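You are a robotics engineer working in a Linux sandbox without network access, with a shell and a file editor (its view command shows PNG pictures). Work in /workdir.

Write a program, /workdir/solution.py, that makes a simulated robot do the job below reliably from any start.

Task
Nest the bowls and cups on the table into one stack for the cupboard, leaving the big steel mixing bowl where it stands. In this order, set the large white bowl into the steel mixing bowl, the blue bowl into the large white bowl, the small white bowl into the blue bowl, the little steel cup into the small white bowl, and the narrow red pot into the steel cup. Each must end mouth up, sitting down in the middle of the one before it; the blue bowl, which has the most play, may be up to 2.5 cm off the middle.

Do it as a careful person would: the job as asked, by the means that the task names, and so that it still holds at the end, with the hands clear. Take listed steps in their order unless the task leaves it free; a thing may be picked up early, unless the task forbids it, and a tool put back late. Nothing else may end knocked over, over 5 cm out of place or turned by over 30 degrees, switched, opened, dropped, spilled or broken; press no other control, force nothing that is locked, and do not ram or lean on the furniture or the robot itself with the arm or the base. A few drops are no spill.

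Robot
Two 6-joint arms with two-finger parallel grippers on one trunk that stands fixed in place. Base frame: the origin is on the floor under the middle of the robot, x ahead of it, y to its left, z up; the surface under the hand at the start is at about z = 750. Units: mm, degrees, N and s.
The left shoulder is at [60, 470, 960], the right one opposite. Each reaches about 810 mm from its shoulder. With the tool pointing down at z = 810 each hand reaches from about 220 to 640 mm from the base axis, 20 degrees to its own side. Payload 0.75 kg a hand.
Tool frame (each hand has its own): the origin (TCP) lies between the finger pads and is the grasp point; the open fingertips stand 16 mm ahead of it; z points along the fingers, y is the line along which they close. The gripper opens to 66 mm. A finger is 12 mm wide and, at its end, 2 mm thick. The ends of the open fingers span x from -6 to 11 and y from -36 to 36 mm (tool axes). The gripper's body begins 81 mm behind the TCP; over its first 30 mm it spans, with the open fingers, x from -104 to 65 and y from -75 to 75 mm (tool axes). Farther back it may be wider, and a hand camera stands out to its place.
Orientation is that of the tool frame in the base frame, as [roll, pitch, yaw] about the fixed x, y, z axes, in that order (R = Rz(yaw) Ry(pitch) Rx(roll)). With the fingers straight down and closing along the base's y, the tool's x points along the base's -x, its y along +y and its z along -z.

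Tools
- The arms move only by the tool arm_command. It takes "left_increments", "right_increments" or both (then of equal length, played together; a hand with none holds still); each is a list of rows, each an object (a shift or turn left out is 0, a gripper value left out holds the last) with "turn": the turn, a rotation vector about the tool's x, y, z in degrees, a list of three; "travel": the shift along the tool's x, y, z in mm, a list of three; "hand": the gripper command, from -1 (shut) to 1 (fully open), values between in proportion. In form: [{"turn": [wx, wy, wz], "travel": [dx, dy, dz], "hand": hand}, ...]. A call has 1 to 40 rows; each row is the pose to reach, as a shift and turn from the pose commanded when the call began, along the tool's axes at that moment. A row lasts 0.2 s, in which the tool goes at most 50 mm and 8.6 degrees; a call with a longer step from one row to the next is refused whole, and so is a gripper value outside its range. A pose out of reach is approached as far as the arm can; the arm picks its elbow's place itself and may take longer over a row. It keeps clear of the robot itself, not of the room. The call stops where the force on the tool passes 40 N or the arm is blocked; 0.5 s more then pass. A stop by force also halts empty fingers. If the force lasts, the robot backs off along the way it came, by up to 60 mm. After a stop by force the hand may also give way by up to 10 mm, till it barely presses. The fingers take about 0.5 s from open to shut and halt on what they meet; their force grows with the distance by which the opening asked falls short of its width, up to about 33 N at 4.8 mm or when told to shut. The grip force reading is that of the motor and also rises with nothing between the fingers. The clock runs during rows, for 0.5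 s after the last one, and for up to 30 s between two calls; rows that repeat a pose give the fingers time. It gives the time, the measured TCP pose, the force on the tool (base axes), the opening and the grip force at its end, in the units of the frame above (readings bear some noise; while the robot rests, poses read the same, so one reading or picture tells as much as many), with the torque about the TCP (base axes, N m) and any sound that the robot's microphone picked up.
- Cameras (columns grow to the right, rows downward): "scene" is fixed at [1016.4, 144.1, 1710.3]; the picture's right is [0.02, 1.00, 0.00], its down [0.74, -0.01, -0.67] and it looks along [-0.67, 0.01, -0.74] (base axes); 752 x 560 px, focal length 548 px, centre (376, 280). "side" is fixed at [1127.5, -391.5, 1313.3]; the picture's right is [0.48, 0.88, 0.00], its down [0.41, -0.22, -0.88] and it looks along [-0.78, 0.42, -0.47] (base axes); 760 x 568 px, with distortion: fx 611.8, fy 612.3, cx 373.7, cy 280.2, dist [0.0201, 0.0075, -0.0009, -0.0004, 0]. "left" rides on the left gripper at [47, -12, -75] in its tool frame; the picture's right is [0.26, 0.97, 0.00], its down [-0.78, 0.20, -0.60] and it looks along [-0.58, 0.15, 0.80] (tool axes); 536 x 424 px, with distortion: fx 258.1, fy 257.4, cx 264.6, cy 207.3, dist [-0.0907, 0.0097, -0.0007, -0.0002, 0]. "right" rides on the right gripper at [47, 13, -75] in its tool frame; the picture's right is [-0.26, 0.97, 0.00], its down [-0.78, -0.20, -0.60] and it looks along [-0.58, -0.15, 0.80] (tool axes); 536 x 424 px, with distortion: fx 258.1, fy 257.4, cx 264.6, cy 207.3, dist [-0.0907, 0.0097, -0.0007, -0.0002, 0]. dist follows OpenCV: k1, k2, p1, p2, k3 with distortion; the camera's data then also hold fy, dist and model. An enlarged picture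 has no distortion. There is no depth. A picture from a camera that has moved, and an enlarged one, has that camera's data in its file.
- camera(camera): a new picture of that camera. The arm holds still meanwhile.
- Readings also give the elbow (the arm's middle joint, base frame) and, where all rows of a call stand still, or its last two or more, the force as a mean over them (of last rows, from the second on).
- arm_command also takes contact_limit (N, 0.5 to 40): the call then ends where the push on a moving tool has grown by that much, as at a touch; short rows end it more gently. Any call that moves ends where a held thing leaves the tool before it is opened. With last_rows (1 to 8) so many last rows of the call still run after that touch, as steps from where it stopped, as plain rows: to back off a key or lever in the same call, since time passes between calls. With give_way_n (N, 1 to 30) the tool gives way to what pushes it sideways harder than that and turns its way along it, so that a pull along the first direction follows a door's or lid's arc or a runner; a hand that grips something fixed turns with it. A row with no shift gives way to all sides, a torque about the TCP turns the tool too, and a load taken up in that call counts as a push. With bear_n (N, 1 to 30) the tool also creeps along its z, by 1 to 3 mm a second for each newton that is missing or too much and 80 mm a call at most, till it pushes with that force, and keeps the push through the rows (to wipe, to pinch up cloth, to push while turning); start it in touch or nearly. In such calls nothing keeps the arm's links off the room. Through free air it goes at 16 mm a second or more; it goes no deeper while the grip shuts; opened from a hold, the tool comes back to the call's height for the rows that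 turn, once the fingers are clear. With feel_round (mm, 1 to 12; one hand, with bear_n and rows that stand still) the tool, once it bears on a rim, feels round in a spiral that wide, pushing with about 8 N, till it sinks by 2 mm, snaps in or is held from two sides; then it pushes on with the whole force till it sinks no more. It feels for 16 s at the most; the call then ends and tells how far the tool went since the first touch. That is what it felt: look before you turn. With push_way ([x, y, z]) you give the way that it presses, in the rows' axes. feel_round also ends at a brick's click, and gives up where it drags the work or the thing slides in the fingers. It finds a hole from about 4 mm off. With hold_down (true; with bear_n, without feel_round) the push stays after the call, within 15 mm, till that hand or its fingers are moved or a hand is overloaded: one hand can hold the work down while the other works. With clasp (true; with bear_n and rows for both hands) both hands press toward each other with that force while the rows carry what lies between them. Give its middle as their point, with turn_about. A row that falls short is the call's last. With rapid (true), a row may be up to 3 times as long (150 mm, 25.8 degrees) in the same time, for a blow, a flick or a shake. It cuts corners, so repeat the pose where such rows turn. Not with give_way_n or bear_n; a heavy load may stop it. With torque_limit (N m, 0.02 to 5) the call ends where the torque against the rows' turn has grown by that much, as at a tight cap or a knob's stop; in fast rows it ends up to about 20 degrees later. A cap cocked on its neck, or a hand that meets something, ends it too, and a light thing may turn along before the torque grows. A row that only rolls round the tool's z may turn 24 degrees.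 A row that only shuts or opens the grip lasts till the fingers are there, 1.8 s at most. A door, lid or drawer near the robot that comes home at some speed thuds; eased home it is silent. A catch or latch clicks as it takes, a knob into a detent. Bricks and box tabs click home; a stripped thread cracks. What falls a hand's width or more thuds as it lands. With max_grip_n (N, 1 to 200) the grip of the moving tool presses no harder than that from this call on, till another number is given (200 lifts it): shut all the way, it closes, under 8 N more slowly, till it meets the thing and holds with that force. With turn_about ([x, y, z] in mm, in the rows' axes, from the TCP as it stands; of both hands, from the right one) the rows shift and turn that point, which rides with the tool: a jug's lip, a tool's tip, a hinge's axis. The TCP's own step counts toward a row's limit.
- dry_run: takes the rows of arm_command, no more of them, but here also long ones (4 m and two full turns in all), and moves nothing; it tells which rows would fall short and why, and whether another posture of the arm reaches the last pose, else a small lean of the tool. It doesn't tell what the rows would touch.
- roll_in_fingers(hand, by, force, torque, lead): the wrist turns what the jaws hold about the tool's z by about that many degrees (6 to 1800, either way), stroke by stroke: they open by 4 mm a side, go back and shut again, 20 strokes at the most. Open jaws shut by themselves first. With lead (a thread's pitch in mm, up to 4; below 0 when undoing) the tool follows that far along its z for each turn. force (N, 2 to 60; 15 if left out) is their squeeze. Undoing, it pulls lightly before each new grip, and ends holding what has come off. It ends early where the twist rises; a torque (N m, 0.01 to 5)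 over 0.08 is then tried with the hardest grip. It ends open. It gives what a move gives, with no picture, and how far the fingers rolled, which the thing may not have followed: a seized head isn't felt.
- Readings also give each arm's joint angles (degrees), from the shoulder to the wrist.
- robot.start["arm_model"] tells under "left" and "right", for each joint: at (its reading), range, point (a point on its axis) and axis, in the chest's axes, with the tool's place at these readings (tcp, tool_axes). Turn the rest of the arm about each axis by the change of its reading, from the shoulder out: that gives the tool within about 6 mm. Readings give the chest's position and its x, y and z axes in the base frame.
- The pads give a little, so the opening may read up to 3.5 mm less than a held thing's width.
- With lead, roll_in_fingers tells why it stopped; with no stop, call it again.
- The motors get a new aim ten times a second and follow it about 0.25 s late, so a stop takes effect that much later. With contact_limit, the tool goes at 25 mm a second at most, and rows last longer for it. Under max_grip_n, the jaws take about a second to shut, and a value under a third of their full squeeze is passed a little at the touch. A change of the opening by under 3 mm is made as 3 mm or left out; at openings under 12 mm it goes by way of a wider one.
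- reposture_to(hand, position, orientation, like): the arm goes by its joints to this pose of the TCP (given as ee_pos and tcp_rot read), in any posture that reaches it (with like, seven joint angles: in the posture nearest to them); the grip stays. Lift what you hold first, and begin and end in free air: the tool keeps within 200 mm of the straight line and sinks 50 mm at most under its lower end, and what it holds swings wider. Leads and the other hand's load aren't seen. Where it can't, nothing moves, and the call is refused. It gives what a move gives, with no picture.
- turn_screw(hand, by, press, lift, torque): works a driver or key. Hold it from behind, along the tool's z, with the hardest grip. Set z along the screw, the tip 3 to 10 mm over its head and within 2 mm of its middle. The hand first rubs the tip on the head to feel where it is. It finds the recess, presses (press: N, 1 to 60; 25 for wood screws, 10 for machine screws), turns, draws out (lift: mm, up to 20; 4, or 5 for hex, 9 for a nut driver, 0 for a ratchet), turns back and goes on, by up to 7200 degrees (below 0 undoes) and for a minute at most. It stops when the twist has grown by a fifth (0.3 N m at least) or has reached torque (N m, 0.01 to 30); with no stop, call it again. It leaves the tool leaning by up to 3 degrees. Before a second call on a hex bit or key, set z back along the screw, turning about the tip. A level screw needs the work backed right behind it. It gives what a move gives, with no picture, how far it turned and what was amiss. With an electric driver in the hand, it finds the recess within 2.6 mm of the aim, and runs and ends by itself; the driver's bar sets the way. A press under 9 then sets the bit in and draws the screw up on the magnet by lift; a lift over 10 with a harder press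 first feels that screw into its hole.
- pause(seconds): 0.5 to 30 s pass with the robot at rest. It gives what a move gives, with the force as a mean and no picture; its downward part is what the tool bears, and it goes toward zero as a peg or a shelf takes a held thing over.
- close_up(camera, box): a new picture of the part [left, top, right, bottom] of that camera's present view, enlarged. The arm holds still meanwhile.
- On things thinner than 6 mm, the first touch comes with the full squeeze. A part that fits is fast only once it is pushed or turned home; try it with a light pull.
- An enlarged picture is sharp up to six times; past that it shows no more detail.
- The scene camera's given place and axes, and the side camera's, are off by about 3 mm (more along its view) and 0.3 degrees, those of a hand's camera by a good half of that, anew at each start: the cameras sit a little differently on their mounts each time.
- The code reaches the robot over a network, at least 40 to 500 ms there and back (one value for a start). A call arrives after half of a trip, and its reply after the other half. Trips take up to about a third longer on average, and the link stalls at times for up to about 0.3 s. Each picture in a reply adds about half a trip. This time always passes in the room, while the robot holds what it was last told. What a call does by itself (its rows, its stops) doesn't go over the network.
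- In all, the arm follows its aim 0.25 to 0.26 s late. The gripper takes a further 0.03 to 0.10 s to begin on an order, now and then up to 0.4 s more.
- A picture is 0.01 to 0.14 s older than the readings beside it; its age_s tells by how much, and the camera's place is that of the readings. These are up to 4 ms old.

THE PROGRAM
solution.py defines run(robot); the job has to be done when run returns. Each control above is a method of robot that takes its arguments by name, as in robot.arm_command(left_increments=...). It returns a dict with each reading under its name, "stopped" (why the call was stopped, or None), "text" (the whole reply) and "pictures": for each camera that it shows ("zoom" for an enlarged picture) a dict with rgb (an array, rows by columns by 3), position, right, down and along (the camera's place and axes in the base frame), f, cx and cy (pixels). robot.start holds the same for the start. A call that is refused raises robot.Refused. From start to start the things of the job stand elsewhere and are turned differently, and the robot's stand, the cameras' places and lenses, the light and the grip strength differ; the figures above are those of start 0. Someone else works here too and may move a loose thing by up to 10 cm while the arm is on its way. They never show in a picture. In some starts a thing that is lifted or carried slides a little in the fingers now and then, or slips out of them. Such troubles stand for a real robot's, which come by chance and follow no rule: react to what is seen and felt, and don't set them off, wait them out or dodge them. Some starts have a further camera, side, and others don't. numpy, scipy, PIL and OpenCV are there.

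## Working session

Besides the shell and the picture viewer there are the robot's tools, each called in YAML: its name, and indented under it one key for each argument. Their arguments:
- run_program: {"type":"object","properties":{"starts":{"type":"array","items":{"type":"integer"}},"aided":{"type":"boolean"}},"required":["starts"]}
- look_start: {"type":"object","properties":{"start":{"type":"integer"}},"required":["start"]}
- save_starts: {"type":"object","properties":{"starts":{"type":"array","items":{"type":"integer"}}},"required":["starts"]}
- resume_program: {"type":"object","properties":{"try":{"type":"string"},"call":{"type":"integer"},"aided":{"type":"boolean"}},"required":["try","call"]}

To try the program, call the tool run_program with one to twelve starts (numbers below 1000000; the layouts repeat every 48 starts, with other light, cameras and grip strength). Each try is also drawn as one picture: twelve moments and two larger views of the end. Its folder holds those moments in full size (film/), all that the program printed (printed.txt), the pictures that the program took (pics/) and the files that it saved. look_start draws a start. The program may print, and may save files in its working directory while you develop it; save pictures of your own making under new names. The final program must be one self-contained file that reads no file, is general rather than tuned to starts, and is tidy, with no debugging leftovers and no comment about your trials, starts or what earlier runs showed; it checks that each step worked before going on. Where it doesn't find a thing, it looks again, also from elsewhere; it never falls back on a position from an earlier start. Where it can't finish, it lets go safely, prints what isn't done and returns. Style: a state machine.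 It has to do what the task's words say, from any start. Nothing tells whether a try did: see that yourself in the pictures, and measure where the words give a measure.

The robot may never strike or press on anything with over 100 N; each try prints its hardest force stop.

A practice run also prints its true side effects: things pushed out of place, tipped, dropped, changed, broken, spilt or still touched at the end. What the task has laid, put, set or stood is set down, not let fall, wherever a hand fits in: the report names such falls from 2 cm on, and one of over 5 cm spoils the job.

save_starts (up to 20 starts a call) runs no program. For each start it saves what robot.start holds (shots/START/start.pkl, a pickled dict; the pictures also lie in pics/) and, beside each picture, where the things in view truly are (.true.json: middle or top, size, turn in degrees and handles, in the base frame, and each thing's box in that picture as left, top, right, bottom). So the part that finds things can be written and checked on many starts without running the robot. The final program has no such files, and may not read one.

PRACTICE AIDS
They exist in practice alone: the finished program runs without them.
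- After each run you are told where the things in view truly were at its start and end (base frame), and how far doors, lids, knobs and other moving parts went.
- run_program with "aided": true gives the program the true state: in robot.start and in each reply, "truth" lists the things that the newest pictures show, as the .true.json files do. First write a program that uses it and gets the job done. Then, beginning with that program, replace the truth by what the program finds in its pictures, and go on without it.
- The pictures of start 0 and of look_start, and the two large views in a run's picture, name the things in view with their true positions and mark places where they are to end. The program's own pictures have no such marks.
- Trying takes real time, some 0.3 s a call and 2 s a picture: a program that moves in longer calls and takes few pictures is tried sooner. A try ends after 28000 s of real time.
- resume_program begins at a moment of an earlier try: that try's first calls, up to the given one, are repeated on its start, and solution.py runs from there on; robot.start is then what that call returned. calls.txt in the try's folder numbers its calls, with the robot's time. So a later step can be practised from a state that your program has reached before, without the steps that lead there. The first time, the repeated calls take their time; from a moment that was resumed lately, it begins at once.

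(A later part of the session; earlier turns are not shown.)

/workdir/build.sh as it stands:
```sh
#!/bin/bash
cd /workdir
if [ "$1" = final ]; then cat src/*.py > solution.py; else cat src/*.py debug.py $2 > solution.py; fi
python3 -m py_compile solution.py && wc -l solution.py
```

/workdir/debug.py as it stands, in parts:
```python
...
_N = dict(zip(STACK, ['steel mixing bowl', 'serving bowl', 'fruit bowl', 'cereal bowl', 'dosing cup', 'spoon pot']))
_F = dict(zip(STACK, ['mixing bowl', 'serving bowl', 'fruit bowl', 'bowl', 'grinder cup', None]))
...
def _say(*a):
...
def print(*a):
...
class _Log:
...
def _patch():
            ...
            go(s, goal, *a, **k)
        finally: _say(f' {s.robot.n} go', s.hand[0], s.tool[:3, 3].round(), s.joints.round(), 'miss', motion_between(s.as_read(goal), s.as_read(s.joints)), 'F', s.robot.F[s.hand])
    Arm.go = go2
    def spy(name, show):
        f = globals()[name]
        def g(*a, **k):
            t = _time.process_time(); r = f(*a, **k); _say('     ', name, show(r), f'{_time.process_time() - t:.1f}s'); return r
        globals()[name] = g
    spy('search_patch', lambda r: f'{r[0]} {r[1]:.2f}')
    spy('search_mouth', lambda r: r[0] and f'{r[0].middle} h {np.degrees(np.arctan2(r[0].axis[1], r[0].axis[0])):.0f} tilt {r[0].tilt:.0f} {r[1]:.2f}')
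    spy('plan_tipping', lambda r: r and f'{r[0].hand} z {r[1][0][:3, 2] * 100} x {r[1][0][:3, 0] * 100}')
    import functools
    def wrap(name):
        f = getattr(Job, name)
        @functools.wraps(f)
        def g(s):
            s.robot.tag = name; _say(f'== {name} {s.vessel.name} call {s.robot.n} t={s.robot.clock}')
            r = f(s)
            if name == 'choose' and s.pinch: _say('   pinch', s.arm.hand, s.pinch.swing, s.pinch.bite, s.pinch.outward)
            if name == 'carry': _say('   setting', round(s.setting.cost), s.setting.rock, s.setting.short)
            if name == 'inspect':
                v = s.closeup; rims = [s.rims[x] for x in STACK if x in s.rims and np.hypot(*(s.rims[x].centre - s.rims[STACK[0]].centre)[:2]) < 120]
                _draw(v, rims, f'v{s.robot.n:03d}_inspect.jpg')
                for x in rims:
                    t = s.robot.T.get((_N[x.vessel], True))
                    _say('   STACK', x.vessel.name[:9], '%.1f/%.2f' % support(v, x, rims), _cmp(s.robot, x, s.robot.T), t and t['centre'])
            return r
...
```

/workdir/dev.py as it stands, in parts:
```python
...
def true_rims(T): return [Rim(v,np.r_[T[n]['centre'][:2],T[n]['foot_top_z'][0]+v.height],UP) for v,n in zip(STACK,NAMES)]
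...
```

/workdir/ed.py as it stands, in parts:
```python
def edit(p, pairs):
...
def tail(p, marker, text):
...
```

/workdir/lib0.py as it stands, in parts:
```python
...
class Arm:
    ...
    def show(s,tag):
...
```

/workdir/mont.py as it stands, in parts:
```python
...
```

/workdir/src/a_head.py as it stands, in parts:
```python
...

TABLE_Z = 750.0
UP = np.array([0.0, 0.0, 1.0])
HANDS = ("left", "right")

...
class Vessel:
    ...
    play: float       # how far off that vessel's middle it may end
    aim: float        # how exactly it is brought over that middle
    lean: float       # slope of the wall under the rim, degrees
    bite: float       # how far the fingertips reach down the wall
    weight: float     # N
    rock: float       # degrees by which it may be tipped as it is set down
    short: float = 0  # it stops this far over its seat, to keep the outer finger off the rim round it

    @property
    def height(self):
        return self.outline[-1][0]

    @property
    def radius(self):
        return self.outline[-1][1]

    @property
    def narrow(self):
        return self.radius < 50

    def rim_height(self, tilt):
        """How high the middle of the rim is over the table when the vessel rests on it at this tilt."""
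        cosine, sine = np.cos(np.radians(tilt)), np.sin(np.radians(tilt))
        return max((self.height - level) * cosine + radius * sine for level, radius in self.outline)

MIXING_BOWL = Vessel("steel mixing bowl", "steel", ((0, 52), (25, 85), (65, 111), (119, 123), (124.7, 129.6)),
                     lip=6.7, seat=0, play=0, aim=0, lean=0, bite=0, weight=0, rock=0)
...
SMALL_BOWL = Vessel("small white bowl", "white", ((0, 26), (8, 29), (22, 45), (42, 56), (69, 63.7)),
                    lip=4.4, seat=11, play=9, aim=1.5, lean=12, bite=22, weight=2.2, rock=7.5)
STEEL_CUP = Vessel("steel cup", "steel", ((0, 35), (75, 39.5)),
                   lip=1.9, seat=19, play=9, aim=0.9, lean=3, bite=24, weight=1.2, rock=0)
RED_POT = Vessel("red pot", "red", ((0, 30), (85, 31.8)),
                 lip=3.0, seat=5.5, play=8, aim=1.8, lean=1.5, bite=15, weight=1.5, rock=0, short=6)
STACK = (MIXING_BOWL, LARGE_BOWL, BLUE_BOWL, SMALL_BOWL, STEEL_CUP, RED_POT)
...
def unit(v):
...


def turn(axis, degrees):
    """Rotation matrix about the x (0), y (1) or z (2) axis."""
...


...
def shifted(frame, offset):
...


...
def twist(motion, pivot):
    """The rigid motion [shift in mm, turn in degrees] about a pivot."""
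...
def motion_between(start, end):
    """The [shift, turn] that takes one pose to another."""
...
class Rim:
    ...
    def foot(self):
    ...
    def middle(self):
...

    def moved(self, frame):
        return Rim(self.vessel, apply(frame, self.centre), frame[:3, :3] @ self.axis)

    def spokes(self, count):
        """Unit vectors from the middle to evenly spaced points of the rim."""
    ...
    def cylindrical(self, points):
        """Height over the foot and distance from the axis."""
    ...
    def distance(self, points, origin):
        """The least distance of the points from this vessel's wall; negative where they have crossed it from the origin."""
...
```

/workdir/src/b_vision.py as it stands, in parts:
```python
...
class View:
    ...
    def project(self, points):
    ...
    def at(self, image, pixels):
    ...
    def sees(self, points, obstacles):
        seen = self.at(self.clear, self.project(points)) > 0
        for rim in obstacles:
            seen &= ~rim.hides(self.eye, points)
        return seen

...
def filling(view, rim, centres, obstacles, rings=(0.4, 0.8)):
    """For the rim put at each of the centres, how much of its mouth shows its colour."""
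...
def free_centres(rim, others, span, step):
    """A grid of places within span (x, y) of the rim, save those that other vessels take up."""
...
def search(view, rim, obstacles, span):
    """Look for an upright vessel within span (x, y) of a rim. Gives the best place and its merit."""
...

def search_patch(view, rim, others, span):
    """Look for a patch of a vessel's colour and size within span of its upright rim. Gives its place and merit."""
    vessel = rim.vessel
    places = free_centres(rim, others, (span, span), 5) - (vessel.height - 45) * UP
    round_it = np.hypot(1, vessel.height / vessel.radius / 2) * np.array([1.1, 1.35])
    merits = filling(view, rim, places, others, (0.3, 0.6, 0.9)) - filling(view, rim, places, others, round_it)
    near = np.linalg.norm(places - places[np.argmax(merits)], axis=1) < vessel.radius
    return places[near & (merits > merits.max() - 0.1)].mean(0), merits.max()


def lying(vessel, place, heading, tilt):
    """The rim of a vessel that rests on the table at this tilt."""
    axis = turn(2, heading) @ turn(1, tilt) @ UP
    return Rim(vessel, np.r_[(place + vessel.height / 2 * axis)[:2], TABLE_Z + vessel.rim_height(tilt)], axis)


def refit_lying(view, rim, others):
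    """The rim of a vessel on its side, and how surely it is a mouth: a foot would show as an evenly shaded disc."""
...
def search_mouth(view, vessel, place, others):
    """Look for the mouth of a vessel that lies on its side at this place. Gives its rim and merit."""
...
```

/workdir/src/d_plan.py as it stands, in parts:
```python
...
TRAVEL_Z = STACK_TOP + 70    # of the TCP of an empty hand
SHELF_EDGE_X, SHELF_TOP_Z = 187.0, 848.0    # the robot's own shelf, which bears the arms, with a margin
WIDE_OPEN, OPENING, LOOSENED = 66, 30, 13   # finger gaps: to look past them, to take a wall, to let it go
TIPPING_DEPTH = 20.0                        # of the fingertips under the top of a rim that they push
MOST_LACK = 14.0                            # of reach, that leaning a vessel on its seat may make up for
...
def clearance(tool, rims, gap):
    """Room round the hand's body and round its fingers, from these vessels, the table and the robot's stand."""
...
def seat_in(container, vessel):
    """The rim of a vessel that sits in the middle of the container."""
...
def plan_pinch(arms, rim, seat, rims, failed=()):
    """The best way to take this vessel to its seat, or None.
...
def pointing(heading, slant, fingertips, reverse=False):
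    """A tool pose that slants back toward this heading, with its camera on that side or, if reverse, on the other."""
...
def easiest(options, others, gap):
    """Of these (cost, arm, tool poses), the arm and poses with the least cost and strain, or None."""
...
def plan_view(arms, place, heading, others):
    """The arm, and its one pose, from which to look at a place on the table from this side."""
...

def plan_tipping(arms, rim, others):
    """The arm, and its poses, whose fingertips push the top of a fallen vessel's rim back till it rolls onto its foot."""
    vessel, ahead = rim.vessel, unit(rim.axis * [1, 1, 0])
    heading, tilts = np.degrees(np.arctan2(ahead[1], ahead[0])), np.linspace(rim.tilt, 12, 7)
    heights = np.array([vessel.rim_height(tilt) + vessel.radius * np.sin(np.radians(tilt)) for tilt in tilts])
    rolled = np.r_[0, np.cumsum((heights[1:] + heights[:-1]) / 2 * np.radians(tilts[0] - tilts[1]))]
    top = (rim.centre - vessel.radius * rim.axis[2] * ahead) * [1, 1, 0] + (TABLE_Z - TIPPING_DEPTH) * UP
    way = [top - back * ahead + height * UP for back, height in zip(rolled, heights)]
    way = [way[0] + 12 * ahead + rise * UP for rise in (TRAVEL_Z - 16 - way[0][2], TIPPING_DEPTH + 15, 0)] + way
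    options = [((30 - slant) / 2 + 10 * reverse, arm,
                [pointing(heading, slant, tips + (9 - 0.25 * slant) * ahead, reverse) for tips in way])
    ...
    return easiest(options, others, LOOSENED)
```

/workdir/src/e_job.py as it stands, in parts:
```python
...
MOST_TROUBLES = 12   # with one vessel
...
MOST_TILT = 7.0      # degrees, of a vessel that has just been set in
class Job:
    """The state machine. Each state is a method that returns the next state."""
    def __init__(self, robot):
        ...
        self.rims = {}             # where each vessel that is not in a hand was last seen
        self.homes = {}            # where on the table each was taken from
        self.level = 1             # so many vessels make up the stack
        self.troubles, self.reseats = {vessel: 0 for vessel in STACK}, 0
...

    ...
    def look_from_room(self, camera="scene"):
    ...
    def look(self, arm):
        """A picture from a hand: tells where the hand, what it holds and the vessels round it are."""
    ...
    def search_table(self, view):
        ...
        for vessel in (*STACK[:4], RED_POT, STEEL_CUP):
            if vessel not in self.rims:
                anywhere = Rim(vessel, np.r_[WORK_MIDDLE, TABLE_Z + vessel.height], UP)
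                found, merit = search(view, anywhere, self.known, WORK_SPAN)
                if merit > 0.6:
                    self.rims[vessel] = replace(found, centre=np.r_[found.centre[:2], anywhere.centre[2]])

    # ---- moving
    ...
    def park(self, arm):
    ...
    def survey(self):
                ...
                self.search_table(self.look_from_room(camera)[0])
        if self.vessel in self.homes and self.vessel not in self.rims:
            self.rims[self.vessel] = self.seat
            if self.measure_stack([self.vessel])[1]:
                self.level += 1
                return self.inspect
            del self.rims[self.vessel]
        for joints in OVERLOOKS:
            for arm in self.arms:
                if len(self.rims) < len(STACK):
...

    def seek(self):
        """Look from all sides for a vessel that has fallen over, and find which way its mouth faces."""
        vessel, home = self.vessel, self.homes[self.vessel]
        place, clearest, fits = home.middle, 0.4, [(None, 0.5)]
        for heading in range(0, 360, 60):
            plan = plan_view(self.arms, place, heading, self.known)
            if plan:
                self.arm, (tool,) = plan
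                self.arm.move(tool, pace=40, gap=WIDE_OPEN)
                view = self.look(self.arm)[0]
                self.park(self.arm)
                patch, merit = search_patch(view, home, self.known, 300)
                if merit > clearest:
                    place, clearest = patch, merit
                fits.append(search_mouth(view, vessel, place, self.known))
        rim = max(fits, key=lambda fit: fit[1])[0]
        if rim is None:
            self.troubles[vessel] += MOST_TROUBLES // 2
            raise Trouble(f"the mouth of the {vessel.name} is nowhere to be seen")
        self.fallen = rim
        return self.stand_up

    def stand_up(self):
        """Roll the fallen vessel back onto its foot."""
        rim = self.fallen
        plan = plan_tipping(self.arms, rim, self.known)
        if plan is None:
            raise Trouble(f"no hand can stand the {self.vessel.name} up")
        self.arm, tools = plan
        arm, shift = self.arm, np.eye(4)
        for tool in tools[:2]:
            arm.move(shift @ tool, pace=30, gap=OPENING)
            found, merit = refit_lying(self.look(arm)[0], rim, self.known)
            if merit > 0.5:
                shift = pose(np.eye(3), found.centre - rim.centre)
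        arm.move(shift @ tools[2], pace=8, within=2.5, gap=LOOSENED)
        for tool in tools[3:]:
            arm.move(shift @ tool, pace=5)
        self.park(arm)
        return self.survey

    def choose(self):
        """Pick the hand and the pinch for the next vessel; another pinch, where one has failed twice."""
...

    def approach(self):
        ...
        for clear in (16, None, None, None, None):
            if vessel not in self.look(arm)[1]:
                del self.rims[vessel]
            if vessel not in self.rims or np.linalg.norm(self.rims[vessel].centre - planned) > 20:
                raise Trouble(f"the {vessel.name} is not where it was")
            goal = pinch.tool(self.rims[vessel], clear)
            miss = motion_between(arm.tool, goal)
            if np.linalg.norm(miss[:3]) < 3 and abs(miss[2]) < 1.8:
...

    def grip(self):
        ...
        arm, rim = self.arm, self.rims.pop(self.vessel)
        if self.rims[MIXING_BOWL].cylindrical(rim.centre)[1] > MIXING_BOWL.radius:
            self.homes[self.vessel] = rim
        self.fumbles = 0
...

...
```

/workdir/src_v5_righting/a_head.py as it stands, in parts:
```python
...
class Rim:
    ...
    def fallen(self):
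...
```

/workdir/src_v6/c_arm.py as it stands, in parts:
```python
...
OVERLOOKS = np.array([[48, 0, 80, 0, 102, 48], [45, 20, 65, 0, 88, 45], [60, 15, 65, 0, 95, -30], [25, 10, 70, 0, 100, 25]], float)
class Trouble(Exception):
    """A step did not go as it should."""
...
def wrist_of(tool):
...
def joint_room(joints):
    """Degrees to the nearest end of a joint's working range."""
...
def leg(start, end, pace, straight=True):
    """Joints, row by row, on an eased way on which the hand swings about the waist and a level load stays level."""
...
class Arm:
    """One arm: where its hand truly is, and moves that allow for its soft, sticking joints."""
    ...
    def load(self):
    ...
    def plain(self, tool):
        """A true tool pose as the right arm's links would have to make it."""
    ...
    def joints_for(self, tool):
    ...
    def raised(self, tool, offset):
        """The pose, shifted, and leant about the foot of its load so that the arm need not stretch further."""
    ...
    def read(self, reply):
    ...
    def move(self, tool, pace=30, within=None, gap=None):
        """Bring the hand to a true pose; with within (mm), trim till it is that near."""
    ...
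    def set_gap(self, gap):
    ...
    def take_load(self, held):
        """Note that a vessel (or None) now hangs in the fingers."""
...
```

View /tmp/m.jpg

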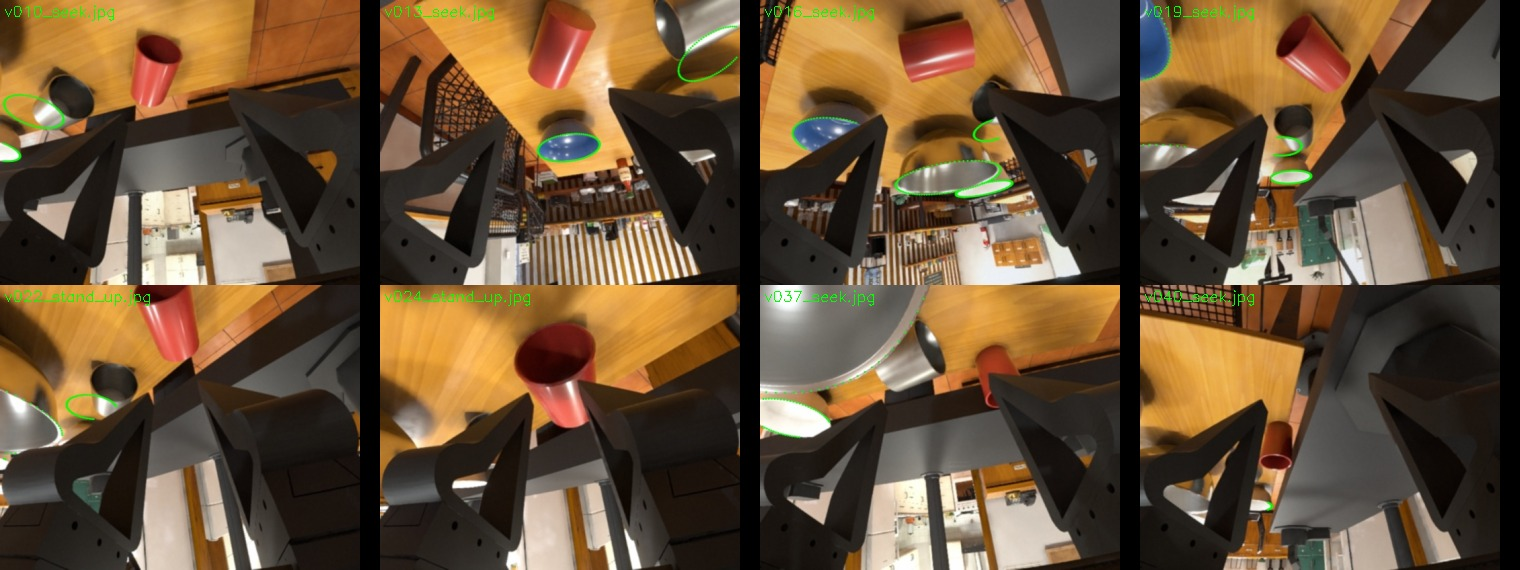

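```bash
cd /workdir && python3 - <<'EOF'
from ed import *
edit('src/a_head.py',[('''    def moved(self, frame):''','''    @property
    def heading(self):
        return np.degrees(np.arctan2(self.axis[1], self.axis[0]))

    @property
    def surface(self):
        return np.vstack([self.foot + level * self.axis + radius * self.spokes(24) for level, radius in self.vessel.outline])

    def moved(self, frame):'''),
('''TABLE_Z = 750.0
''','''TABLE_Z = 750.0
SHELF_EDGE_X, SHELF_TOP_Z = 184.0, 845.0    # the robot's own shelf, which bears the arms
'''),
])
s=open('src/b_vision.py').read()
a=s.index('def search_patch'); b=s.index('def lying')
s=s[:a]+'''def patchiness(view, rim, places, others):
    """How clearly the picture shows, at each of the places, a patch of the colour and size of this rim's vessel."""
    round_it = np.hypot(1, rim.vessel.height / rim.vessel.radius / 2) * np.array([1.1, 1.35])
    inside, outside = (filling(view, rim, places, others, rings) for rings in ((0.3, 0.6, 0.9), round_it))
    return np.maximum(inside - outside, 0)


'''+s[b:]
open('src/b_vision.py','w').write(s)
edit('src/b_vision.py',[('''        seen = self.at(self.clear, self.project(points)) > 0
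''','''        sight = self.eye - points
        over_shelf = points[..., 0] + sight[..., 0] * np.maximum(SHELF_TOP_Z - points[..., 2], 0) / np.maximum(sight[..., 2], 1)
        seen = (self.at(self.clear, self.project(points)) > 0) & (over_shelf > SHELF_EDGE_X)
''')])
edit('src/d_plan.py',[('''SHELF_EDGE_X, SHELF_TOP_Z = 187.0, 848.0    # the robot's own shelf, which bears the arms, with a margin
''','')])
tail('src/d_plan.py','def plan_tipping','''def room_for(rim, others):
    """How far a vessel is from the others and from the robot's shelf."""
    return min([rim.surface[:, 0].min() - SHELF_EDGE_X] + [other.distance(rim.surface, rim.middle) for other in others])


def rolling_up(rim):
    """The rims of a fallen vessel as it rolls back onto its foot."""
    rims = [rim]
    for tilt in np.r_[np.linspace(rim.tilt, SELF_RIGHTING, 6)[1:], 0]:
        last, turned = rims[-1], lying(rim.vessel, rims[-1].middle, rim.heading, tilt)
        rolled = np.radians(last.tilt - tilt) * ((last.middle[2] + turned.middle[2]) / 2 - TABLE_Z)
        rims.append(lying(rim.vessel, last.middle - rolled * turn(2, rim.heading)[:, 0], rim.heading, tilt))
    return rims


def plan_tipping(arms, rim, others, table, room=0):
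    """The arm and poses for fingertips that push the top of a fallen vessel's rim back till it rolls onto its foot.

    It has to get there with this much room from other things and from the corners (x, y) of the known table.
    """
    rims, ahead = rolling_up(rim), turn(2, rim.heading)[:, 0]
    standing = rims.pop()
    if min(room_for(standing, others), *(standing.foot[:2] - table[0]), *(table[1] - standing.foot[:2])) < room:
        return None
    way = [rim.centre + rim.vessel.radius * unit(UP - rim.axis[2] * rim.axis) - TIPPING_DEPTH * UP for rim in rims]
    way = [way[0] + (12 + max(room, 0)) * ahead + rise * UP for rise in (TRAVEL_Z - 16 - way[0][2], 45, 0)] + way
    options = [((30 - slant) / 2 + 10 * reverse, arm,
                [pointing(rim.heading, slant, tips + (9 - 0.25 * slant) * ahead, reverse) for tips in way])
               for arm in arms for slant in (30, 20, 10, 0) for reverse in (False, True)]
    return easiest(options, others, LOOSENED)


def plan_dragging(arms, rim, others, table):
    """The arm and poses that clasp a fallen cup from above and drag it to where there is room to tip it."""
    steps = range(-120, 121, 30)
    motions = np.array([(x, y, 4, 0, 0, spin) for x in steps for y in steps for spin in steps[1:-1]], float)
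    tips = rim.foot + 22 * rim.axis + 7 * UP
    for motion in sorted(motions, key=np.linalg.norm):
        way = [twist(motion * [share, share, 1, 0, 0, share ** 2], rim.middle) for share in (0.1, 0.4, 0.7, 1)]
        if (min(room_for(rim.moved(step), others) for step in way) > min(room_for(rim, others) - 2, 5)
                and plan_tipping(arms, rim.moved(way[-1]), others, table, room=20)):
            clasps = [(abs(slant), pointing(rim.heading, slant, tips, reverse))
                      for slant in (0, -15, 15) for reverse in (False, True)]
            options = [(cost, arm, [shifted(tool, rise * UP) for rise in (TRAVEL_Z - tool[2, 3], 55, 0)]
                        + [step @ tool for step in way]) for cost, tool in clasps for arm in arms]
            if not easiest([(cost, arm, tools[:3]) for cost, arm, tools in options], others, WIDE_OPEN):
                break
            plan = easiest(options, others, WIDE_OPEN)
            if plan:
                return plan
    return None
''')
edit('src/d_plan.py',[('''TIPPING_DEPTH = 20.0 ''','''SELF_RIGHTING = 22.0                        # tilt from which any of the vessels settles on its foot
TIPPING_DEPTH = 20.0 ''')])
s=open('src/e_job.py').read()
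a=s.index('    def seek(self):'); b=s.index('    def choose(self):')
s=s[:a]+'''    def seek(self):
        """Look from all sides for a vessel that has been lost, and find whether it stands or which way it lies."""
        vessel, home = self.vessel, self.homes[self.vessel]
        places = free_centres(home, self.known, (320, 320), 8) - (vessel.height - 42) * UP
        places = places[places[:, 0] > SHELF_EDGE_X + 15]
        evidence = patchiness(self.look_from_room()[0], home, places, self.known)
        evidence -= np.linalg.norm(places - home.middle, axis=1) / 500
        views = []
        for heading in (0, 120, 240, 60, 180, 300):
            plan = plan_view(self.arms, places[np.argmax(evidence)], heading, self.known)
            if plan:
                self.arm, (tool,) = plan
                self.arm.move(tool, pace=40, gap=WIDE_OPEN)
                views.append(self.look(self.arm)[0])
                self.park(self.arm)
                evidence += patchiness(views[-1], home, places, self.known)
                found, merit = search(views[-1], lying(vessel, places[np.argmax(evidence)], 0, 0), self.known, (60, 60))
                if merit > 0.8:
                    self.rims[vessel] = found
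                    return self.choose
        fits = [search_mouth(view, vessel, places[np.argmax(evidence)], self.known) for view in views]
        self.fallen = max(fits + [(None, 0.35)], key=lambda fit: fit[1])[0]
        if self.fallen is None:
            self.troubles[vessel] += MOST_TROUBLES // 3
            raise Trouble(f"the mouth of the {vessel.name} is nowhere to be seen")
        return self.stand_up

    def stand_up(self):
        """Roll the fallen vessel back onto its foot, if it has room; a cup that has none is first dragged clear."""
        rim, feet = self.fallen, [home.foot[:2] for home in self.homes.values()]
        table = np.min(feet, axis=0) - 15, np.max(feet, axis=0) + 15
        tipping = plan_tipping(self.arms, rim, self.known, table)
        dragging = not tipping and self.vessel.narrow and plan_dragging(self.arms, rim, self.known, table)
        if not tipping and not self.vessel.narrow and plan_pinch(self.arms, rim, self.seat, self.known):
            self.rims[self.vessel] = rim
            return self.choose
        plan = tipping or dragging or plan_tipping(self.arms, rim, self.known, table, room=-25)
        if not plan:
            self.troubles[self.vessel] += MOST_TROUBLES // 3
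            raise Trouble(f"no hand can stand the {self.vessel.name} up")
        self.arm, tools = plan
        self.arm.move(tools[0], pace=40, gap=WIDE_OPEN if dragging else LOOSENED)
        self.arm.move(tools[1], pace=20)
        found, merit = refit_lying(self.look(self.arm)[0], rim, self.known)
        offset = (found.centre - rim.centre) * (merit > 0.35)
        self.arm.move(shifted(tools[1], offset), pace=12, within=3)
        self.arm.move(shifted(tools[2], offset), pace=8)
        if dragging:
            self.arm.set_gap(0)
        for tool in tools[3:]:
            self.arm.move(shifted(tool, offset), pace=6)
        if dragging:
            self.arm.set_gap(WIDE_OPEN)
        self.park(self.arm)
        self.troubles[self.vessel] += 1
        return self.seek if self.troubles[self.vessel] <= MOST_TROUBLES else self.give_up

'''+s[b:]
open('src/e_job.py','w').write(s)
edit('src/e_job.py',[
('''            del self.rims[self.vessel]
        for joints in OVERLOOKS:''','''            del self.rims[self.vessel]
            return self.seek
        for joints in OVERLOOKS:'''),
('''        if self.vessel in self.homes and self.vessel not in self.rims:
            return self.seek
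''',''),
('''                    self.rims[vessel] = replace(found, centre=np.r_[found.centre[:2], anywhere.centre[2]])
''','''                    self.rims[vessel] = lying(vessel, found.centre, 0, 0)
                    self.homes.setdefault(vessel, self.rims[vessel])
'''),
('''# where on the table each was taken from''','''# where on the table each has last stood
        self.fallen = None         # the rim of a vessel that lies on its side'''),
('''        if self.rims[MIXING_BOWL].cylindrical(rim.centre)[1] > MIXING_BOWL.radius:
''','''        if self.rims[MIXING_BOWL].cylindrical(rim.centre)[1] > MIXING_BOWL.radius and rim.tilt < MOST_TILT:
'''),
('''            if vessel not in self.look(arm)[1]:
                del self.rims[vessel]
            if vessel not in self.rims or np.linalg.norm(self.rims[vessel].centre - planned) > 20:
                raise Trouble(f"the {vessel.name} is not where it was")
''','''            if vessel not in self.look(arm)[1]:
                del self.rims[vessel]
                self.doubted.add(vessel)
            if vessel not in self.rims or np.linalg.norm(self.rims[vessel].centre - planned) > 20:
                raise Trouble(f"the {vessel.name} is not where it was")
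'''),
('''        self.level = 1  ''','''        self.doubted = set()       # vessels that a hand did not find where they seemed from afar to be
        self.level = 1  '''),
('''            if vessel not in self.rims:
                anywhere''','''            if vessel not in self.rims and vessel not in self.doubted:
                anywhere'''),
])
edit('debug.py',[("    spy('search_patch', lambda r: f'{r[0]} {r[1]:.2f}')\n","    spy('plan_dragging', lambda r: r and f'{r[0].hand} {motion_between(r[1][2], r[1][-1])}')\n"),
("""r = f(*a, **k); _say('     ', name, show(r), f'{_time.process_time() - t:.1f}s'); return r""","""r = f(*a, **k)
            if r or name != 'plan_tipping': _say('     ', name, show(r), f'{_time.process_time() - t:.1f}s')
            return r"""),
("""            if name == 'carry':""","""            if name == 'seek':
                t = s.robot.T.get((_N[s.vessel], True)); f2 = s.robot.T.get((_F[s.vessel], False)); d = f2 and np.array(t['centre']) - f2['top']
                _say('   SEEK', r.__name__, r.__name__ == 'stand_up' and (s.fallen.middle, round(s.fallen.heading), round(s.fallen.tilt)), 'true', t['centre'], t['tilt'], f2 and round(np.degrees(np.arctan2(d[1], d[0]))))
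            if name == 'carry':""")])
EOF
cat > t_tip.py <<'EOF'
from dev import *
import time, collections
class R: pass
rng=np.random.default_rng(int(sys.argv[1])); C=collections.Counter()
for n in range(int(sys.argv[2])):
    i=int(rng.integers(48)); s,T=load(i); r=R(); r.start=s; arms=[Arm(r,h) for h in HANDS]; rims=true_rims(T)
    feet=[x.foot[:2] for x in rims]; table=np.min(feet,0)-15,np.max(feet,0)+15
    k=int(rng.choice([int(c) for c in sys.argv[3]])); v=STACK[k]; home=rims[k]
    for j in range(1,k): rims[j]=seat_in(rims[j-1],STACK[j])
    oth=rims[:k]+rims[k+1:]
    while True:
        rim=lying(v,home.middle+rng.normal(size=3)*50,rng.uniform(-180,180),90-v.lean if v.narrow else 53)
        if room_for(rim,oth)>-2 and rim.middle[0]>rims[0].centre[0]-272: break
    t=time.time()
    res='tip' if plan_tipping(arms,rim,oth,table) else 'drag' if v.narrow and plan_dragging(arms,rim,oth,table) else 'pinch' if not v.narrow and plan_pinch(arms,rim,seat_in(rims[k-1],v),oth) else 'tight' if plan_tipping(arms,rim,oth,table,-25) else 'NONE'
    C[k,res]+=1
    if res in('NONE','tight'): print(i,k,res,rim.middle.round(),round(rim.heading),'stack',rims[0].centre[:2],'room',round(room_for(rim,oth)),f'{time.time()-t:.1f}s')
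print(sorted(C.items()))
EOF
python3 t_tip.py 0 90 23445545
```

```text
19 2 tight [ 568. -233.  799.] 42 stack [480.  50.] room 105 2.7s
17 5 NONE [ 236. -304.  781.] 109 stack [480. -50.] room 8 1.7s
24 4 NONE [367. -98. 787.] -28 stack [480.   0.] room 0 0.5s
38 5 NONE [ 283. -497.  781.] 91 stack [480.   0.] room 66 4.9s
47 5 NONE [ 244. -174.  781.] 63 stack [480.  50.] room 15 0.3s
[((2, 'pinch'), 8), ((2, 'tight'), 1), ((2, 'tip'), 6), ((3, 'pinch'), 5), ((3, 'tip'), 6), ((4, 'NONE'), 1), ((4, 'drag'), 16), ((4, 'tip'), 13), ((5, 'NONE'), 3), ((5, 'drag'), 18), ((5, 'tip'), 13)]
```

```bash
cd /workdir && cat > exp10.py <<'EOF'

_lift = Job.lift; _drops = {}; _rng = None
def lift(s):
    """dev harness: drop vessels on purpose so that they land on their sides"""
    v, arm = s.vessel, s.arm
    if v in (SMALL_BOWL, STEEL_CUP, RED_POT) and _drops.get(v, 0) < (3 if v.narrow else 1) and not (s.fallen and s.fallen.vessel is v):
        _drops[v] = _drops.get(v, 0) + 1
        arm.move(arm.raised(arm.tool, 100 * UP), pace=14)
        for _ in range(40):
            tool = twist(np.r_[0, 0, 0, _rng.uniform(45, 75) * turn(2, _rng.uniform(0, 360))[:, 0]], arm.load.middle) @ arm.tool
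            j = arm.joints_for(tool)
            if joint_room(leg(arm.joints, j, 30)) > 3 and min(clearance(tool, s.known, 40)) > 15 and wrist_of(arm.plain(tool))[2] > 10 and room_for(arm.held.moved(tool), s.known) > 5:
                arm.move(tool, pace=20); break
        arm.take_load(None); arm.set_gap(40); s.robot.pause(seconds=1)
        arm.move(shifted(arm.tool, -35 * arm.tool[:3, 2]), pace=30)
        s.troubles[v] -= 1
        raise Trouble(f'DROPPED {v.name}')
    return _lift(s)
Job.lift = lift
def run(robot):
    global _rng
    _rng = np.random.default_rng(int(abs(robot.start['left_ee_pos'][0]) * 10))
    Job(_Log(robot)).run()
EOF
./build.sh dev exp10.py
```

```text
1722 solution.py
```

run_program:
  starts: [38,42,43,44]
  aided: true

```text
start 38: the program ran to its end; ended at 464 s after 202 calls; force stops 0; side effects: grinder cup tipped; picture: runs/031_start38/film.png
truly, at the start (base frame, mm): serving bowl middle [520.0, 260.0, 808.0], turned -90.0 degrees; mixing bowl top [480.0, 0.0, 754.0], turned -90.0 degrees; fruit bowl middle [500.0, -250.0, 786.0], turned -90.0 degrees; serving bowl top [520.0, 260.0, 761.0], turned -90.0 degrees; cereal bowl middle [259.0, 240.0, 785.0], turned 96.0 degrees; fruit bowl top [500.0, -250.0, 761.0], turned -90.0 degrees; dosing cup middle [237.0, -70.0, 788.0], turned 80.0 degrees; bowl top [259.0, 240.0, 761.0], turned 96.0 degrees; spoon pot middle [255.0, -308.0, 793.0], turned 128.0 degrees; grinder cup top [237.0, -70.0, 754.0], turned 80.0 degrees; steel mixing bowl middle [480.0, 0.0, 812.0], turned -90.0 degrees
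truly, at the end (base frame, mm): serving bowl middle [479.0, -3.0, 812.0], turned -109.0 degrees; mixing bowl top [480.0, 0.0, 754.0], turned -90.0 degrees; fruit bowl middle [483.0, -4.0, 801.0], turned -80.0 degrees; serving bowl top [479.0, -3.0, 765.0], turned -109.0 degrees; cereal bowl middle [484.0, -2.0, 811.0], turned -31.0 degrees; fruit bowl top [483.0, -4.0, 776.0], turned -80.0 degrees; dosing cup middle [351.0, -205.0, 786.0], turned -125.0 degrees; bowl top [484.0, -2.0, 787.0], turned -31.0 degrees; spoon pot middle [255.0, -308.0, 793.0], turned 128.0 degrees; grinder cup top [322.0, -187.0, 784.0], turned -125.0 degrees
lift: DROPPED small white bowl
lift: DROPPED steel cup
seek: the mouth of the steel cup is nowhere to be seen
seek: the mouth of the steel cup is nowhere to be seen
seek: the mouth of the steel cup is nowhere to be seen
Not done: not in the stack: steel cup, red pot

start 42: the program ran to its end; ended at 173 s after 100 calls; force stops 0; side effects: bowl is still touched; picture: runs/031_start42/film.png
truly, at the start (base frame, mm): serving bowl middle [520.0, 210.0, 808.0], turned -90.0 degrees; mixing bowl top [480.0, -50.0, 754.0], turned -90.0 degrees; fruit bowl middle [500.0, -300.0, 786.0], turned -90.0 degrees; serving bowl top [520.0, 210.0, 761.0], turned -90.0 degrees; cereal bowl middle [257.0, 262.0, 785.0], turned 89.0 degrees; fruit bowl top [500.0, -300.0, 761.0], turned -90.0 degrees; dosing cup middle [265.0, -146.0, 788.0], turned -76.0 degrees; bowl top [257.0, 262.0, 761.0], turned 89.0 degrees; spoon pot middle [276.0, -356.0, 793.0], turned -163.0 degrees; grinder cup top [265.0, -146.0, 754.0], turned -76.0 degrees; steel mixing bowl middle [480.0, -50.0, 812.0], turned -90.0 degrees
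truly, at the end (base frame, mm): serving bowl middle [479.0, -55.0, 812.0], turned -107.0 degrees; mixing bowl top [480.0, -50.0, 754.0], turned -90.0 degrees; fruit bowl middle [477.0, -57.0, 801.0], turned -79.0 degrees; serving bowl top [479.0, -55.0, 765.0], turned -107.0 degrees; cereal bowl middle [225.0, 266.0, 790.0], turned 90.0 degrees; fruit bowl top [477.0, -57.0, 776.0], turned -79.0 degrees; dosing cup middle [265.0, -146.0, 788.0], turned -76.0 degrees; bowl top [220.0, 267.0, 767.0], turned 90.0 degrees; spoon pot middle [276.0, -356.0, 793.0], turned -163.0 degrees; grinder cup top [265.0, -146.0, 754.0], turned -76.0 degrees; steel mixing bowl middle [480.0, -50.0, 812.0], turned -90.0 degrees
lower: the stack or the load has shifted
lift: DROPPED small white bowl
recover: the left arm cannot go there
recover: the left arm cannot go there
recover: the left arm cannot go there
recover: the left arm cannot go there
recover: the left arm cannot go there
recover: the left arm cannot go there
recover: the left arm cannot go there
recover: the left arm cannot go there
recover: the left arm cannot go there
recover: the left arm cannot go there
recover: the left arm cannot go there
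recover: the left arm cannot go there
recover: the left arm cannot go there
clear_hands: the left arm cannot go there
clear_hands: the left arm cannot go there
clear_hands: the left arm cannot go there
Not done: not in the stack: small white bowl, steel cup, red pot

start 43: the program ran to its end; ended at 805 s after 314 calls; force stops 0; side effects: spoon pot tipped; picture: runs/031_start43/film.png
truly, at the start (base frame, mm): serving bowl middle [520.0, 310.0, 808.0], turned -90.0 degrees; mixing bowl top [480.0, 50.0, 754.0], turned -90.0 degrees; fruit bowl middle [500.0, -200.0, 786.0], turned -90.0 degrees; serving bowl top [520.0, 310.0, 761.0], turned -90.0 degrees; cereal bowl middle [254.0, 267.0, 785.0], turned -2.0 degrees; fruit bowl top [500.0, -200.0, 761.0], turned -90.0 degrees; dosing cup middle [284.0, 51.0, 788.0], turned -127.0 degrees; bowl top [254.0, 267.0, 761.0], turned -2.0 degrees; spoon pot middle [248.0, -208.0, 793.0], turned 34.0 degrees; grinder cup top [284.0, 51.0, 754.0], turned -127.0 degrees; steel mixing bowl middle [480.0, 50.0, 812.0], turned -90.0 degrees
truly, at the end (base frame, mm): serving bowl middle [482.0, 45.0, 812.0], turned -104.0 degrees; fruit bowl middle [484.0, 44.0, 801.0], turned -74.0 degrees; cereal bowl middle [488.0, 41.0, 810.0], turned 176.0 degrees; dosing cup middle [487.0, 42.0, 832.0], turned 42.0 degrees; spoon pot middle [221.0, -146.0, 780.0], turned 19.0 degrees
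lift: DROPPED small white bowl
lift: the left arm cannot go there
lift: DROPPED red pot
stand_up: no hand can stand the red pot up
stand_up: no hand can stand the red pot up
stand_up: no hand can stand the red pot up
Not done: not in the stack: red pot

start 44: the program ran to its end; ended at 650 s after 242 calls; force stops 0; side effects: grinder cup tipped; picture: runs/031_start44/film.png
truly, at the start (base frame, mm): serving bowl middle [520.0, 260.0, 808.0], turned -90.0 degrees; mixing bowl top [480.0, 0.0, 754.0], turned -90.0 degrees; fruit bowl middle [500.0, -250.0, 786.0], turned -90.0 degrees; serving bowl top [520.0, 260.0, 761.0], turned -90.0 degrees; cereal bowl middle [262.0, 203.0, 785.0], turned -179.0 degrees; fruit bowl top [500.0, -250.0, 761.0], turned -90.0 degrees; dosing cup middle [241.0, 37.0, 788.0], turned -164.0 degrees; bowl top [262.0, 203.0, 761.0], turned -179.0 degrees; spoon pot middle [251.0, -334.0, 793.0], turned -19.0 degrees; grinder cup top [241.0, 37.0, 754.0], turned -164.0 degrees; steel mixing bowl middle [480.0, 0.0, 812.0], turned -90.0 degrees
truly, at the end (base frame, mm): serving bowl middle [481.0, -6.0, 812.0], turned -100.0 degrees; mixing bowl top [480.0, 0.0, 754.0], turned -90.0 degrees; fruit bowl middle [481.0, -5.0, 801.0], turned -81.0 degrees; serving bowl top [481.0, -6.0, 765.0], turned -100.0 degrees; cereal bowl middle [481.0, -2.0, 810.0], turned -102.0 degrees; fruit bowl top [481.0, -5.0, 776.0], turned -81.0 degrees; dosing cup middle [330.0, 22.0, 786.0], turned 92.0 degrees; bowl top [481.0, -2.0, 787.0], turned -102.0 degrees; spoon pot middle [251.0, -334.0, 793.0], turned -19.0 degrees; grinder cup top [296.0, 23.0, 784.0], turned 92.0 degrees
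lift: stopped in row 9 (right hand): the held thing left the tool; the commanded pose is now the measured one
lift: DROPPED small white bowl
lift: DROPPED steel cup
lift: DROPPED steel cup
lift: DROPPED steel cup
seek: the mouth of the steel cup is nowhere to be seen
seek: the mouth of the steel cup is nowhere to be seen
seek: the mouth of the steel cup is nowhere to be seen
Not done: not in the stack: steel cup, red pot
```

```bash
cd /workdir && grep -m1 -B5 -A4 "DROPPED" runs/031_start42/dbg.txt | cut -c1-160; for s in 38 44; do echo "-- $s"; grep "search_mouth\|SEEK" runs/031_start$s/dbg.txt | head -6; done; echo "-- 43"; grep -m1 -B4 "cannot go" runs/031_start43/dbg.txt | cut -c1-160; grep "SEEK\|plan_" runs/031_start43/dbg.txt | cut -c1-160;  python3 mont.py 4 380 $(ls runs/031_start38/v*seek.jpg | head -4) $(ls runs/031_start44/v*seek.jpg | head -5)  $(ls runs/031_start43/v*seek.jpg | tail -3)
```

```text
 held [4.4 60. 6.5] [1. 11.8] gap 5.7 mid [254. 262.2 784.9] ax [-0.8 -0.1] err [-1. 1.2 -0.1] T.tilt 1 [-2. 0.]
 83 go l [257. 200. 913.] [57. 9. 109. -4. 72. 61.] miss [-0.4 -1.7 0. -0. -0. 0.3] F 11
 84 go l [271. 197. 886.] [45. 42. 78. 16. 115. 40.] miss [0.4 0.4 1.1 -0.6 -0.1 -0.1] F 19
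 TEXT 85 arm_command ['heard: thud']
 87 go l [298. 181. 908.] [44. 45. 66. 16. 123. 42.] miss [1.6 0.4 1.3 -0.1 -0.1 0. ] F 11
!! lift: DROPPED small white bowl
== recover small white bowl call 87 t=152.6
 88 go l [298. 182. 908.] [44. 45. 66. 16. 123. 42.] miss [-0.1 -0.5 -36.7 0.1 -0.1 0.2] F 16
!! recover: the left arm cannot go there
== recover small white bowl call 88 t=154.2
-- 38
 search_mouth [358.2 -209.6 789.7] h -32 tilt 87 0.04 0.5s
 search_mouth [390.6 -214.6 788. ] h 156 tilt 87 0.14 0.5s
 search_mouth [355.4 -221.7 787.3] h 169 tilt 87 0.00 0.5s
 search_mouth [390. -214.9 787.8] h 152 tilt 87 0.07 0.4s
 search_mouth [367.1 -202.3 787.6] h -109 tilt 87 0.00 0.4s
 search_mouth [357.6 -209.7 789.7] h -32 tilt 87 0.04 0.6s
-- 44
 search_mouth [341.1 30.1 787.5] h 174 tilt 87 0.12 0.4s
 search_mouth [348.8 38.7 787.5] h -148 tilt 87 0.19 0.4s
 search_mouth [326.3 26.2 787.6] h -0 tilt 87 0.00 0.4s
 search_mouth [335.2 43.4 787.4] h -147 tilt 87 0.03 0.4s
 search_mouth [324. 32.5 787.5] h -100 tilt 87 0.00 0.2s
 search_mouth [343.4 27.5 787.4] h 172 tilt 87 0.14 0.4s
-- 43
 held [6.8 37.5 -4.5] [17.4 1.8] gap 5.1 mid [290.8 42.3 787.4] ax [0.2 1.2] err [0.8 -6.7 -1.6] T.tilt 3 [0. 2.]
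 123 go l [304. 78. 916.] [60. 13. 103. -8. 48. -145.] miss [-0.4 0.7 -0.9 -0.1 0. 0.1] F 10
 124 go l [287. 32. 937.] [78. 54. 45. -49. 117. -151.] miss [-0.9 -0.7 3.2 -0.8 0.2 -0.3] F 11
 126 go l [287. 32. 937.] [78. 54. 45. -49. 118. -151.] miss [19.3 23.9 -17. 0.1 -0.2 0.2] F 8
!! lift: the left arm cannot go there
 SEEK stand_up (array([271.8, 220.5, 789.7]), 34, 87) true [269.0, 226.0, 786.0] 87 34
 plan_tipping left z [-22.1 -44.9 -86.6] x [38.2 77.7 -50. ] 0.1s
 plan_dragging left [36. -5.3 4. 0. 0. 30. ] 0.3s
 SEEK stand_up (array([303.8, 219.7, 790.1]), 63, 87) true [303.0, 225.0, 786.0] 87 62
 plan_tipping left z [-23. -44.4 -86.6] x [39.9 76.9 -50. ] 0.1s
 SEEK choose False true [251.0, 130.0, 788.0] 0 0
 SEEK stand_up (array([225.4, -152.9, 780.1]), 108, 88) true [221.0, -146.0, 780.0] 90 None
 plan_tipping right z [0. 0. -100.] x [31.3 -95. 0. ] 0.1s
 plan_dragging None 0.5s
 SEEK stand_up (array([226.1, -153. , 779.9]), 108, 88) true [221.0, -146.0, 780.0] 90 None
 plan_tipping right z [0. 0. -100.] x [31.4 -94.9 0. ] 0.1s
 plan_dragging None 0.5s
 SEEK stand_up (array([226. , -153.2, 780. ]), 108, 88) true [221.0, -146.0, 780.0] 90 None
 plan_tipping right z [0. 0. -100.] x [31.2 -95. 0. ] 0.1s
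 plan_dragging None 0.5s
```

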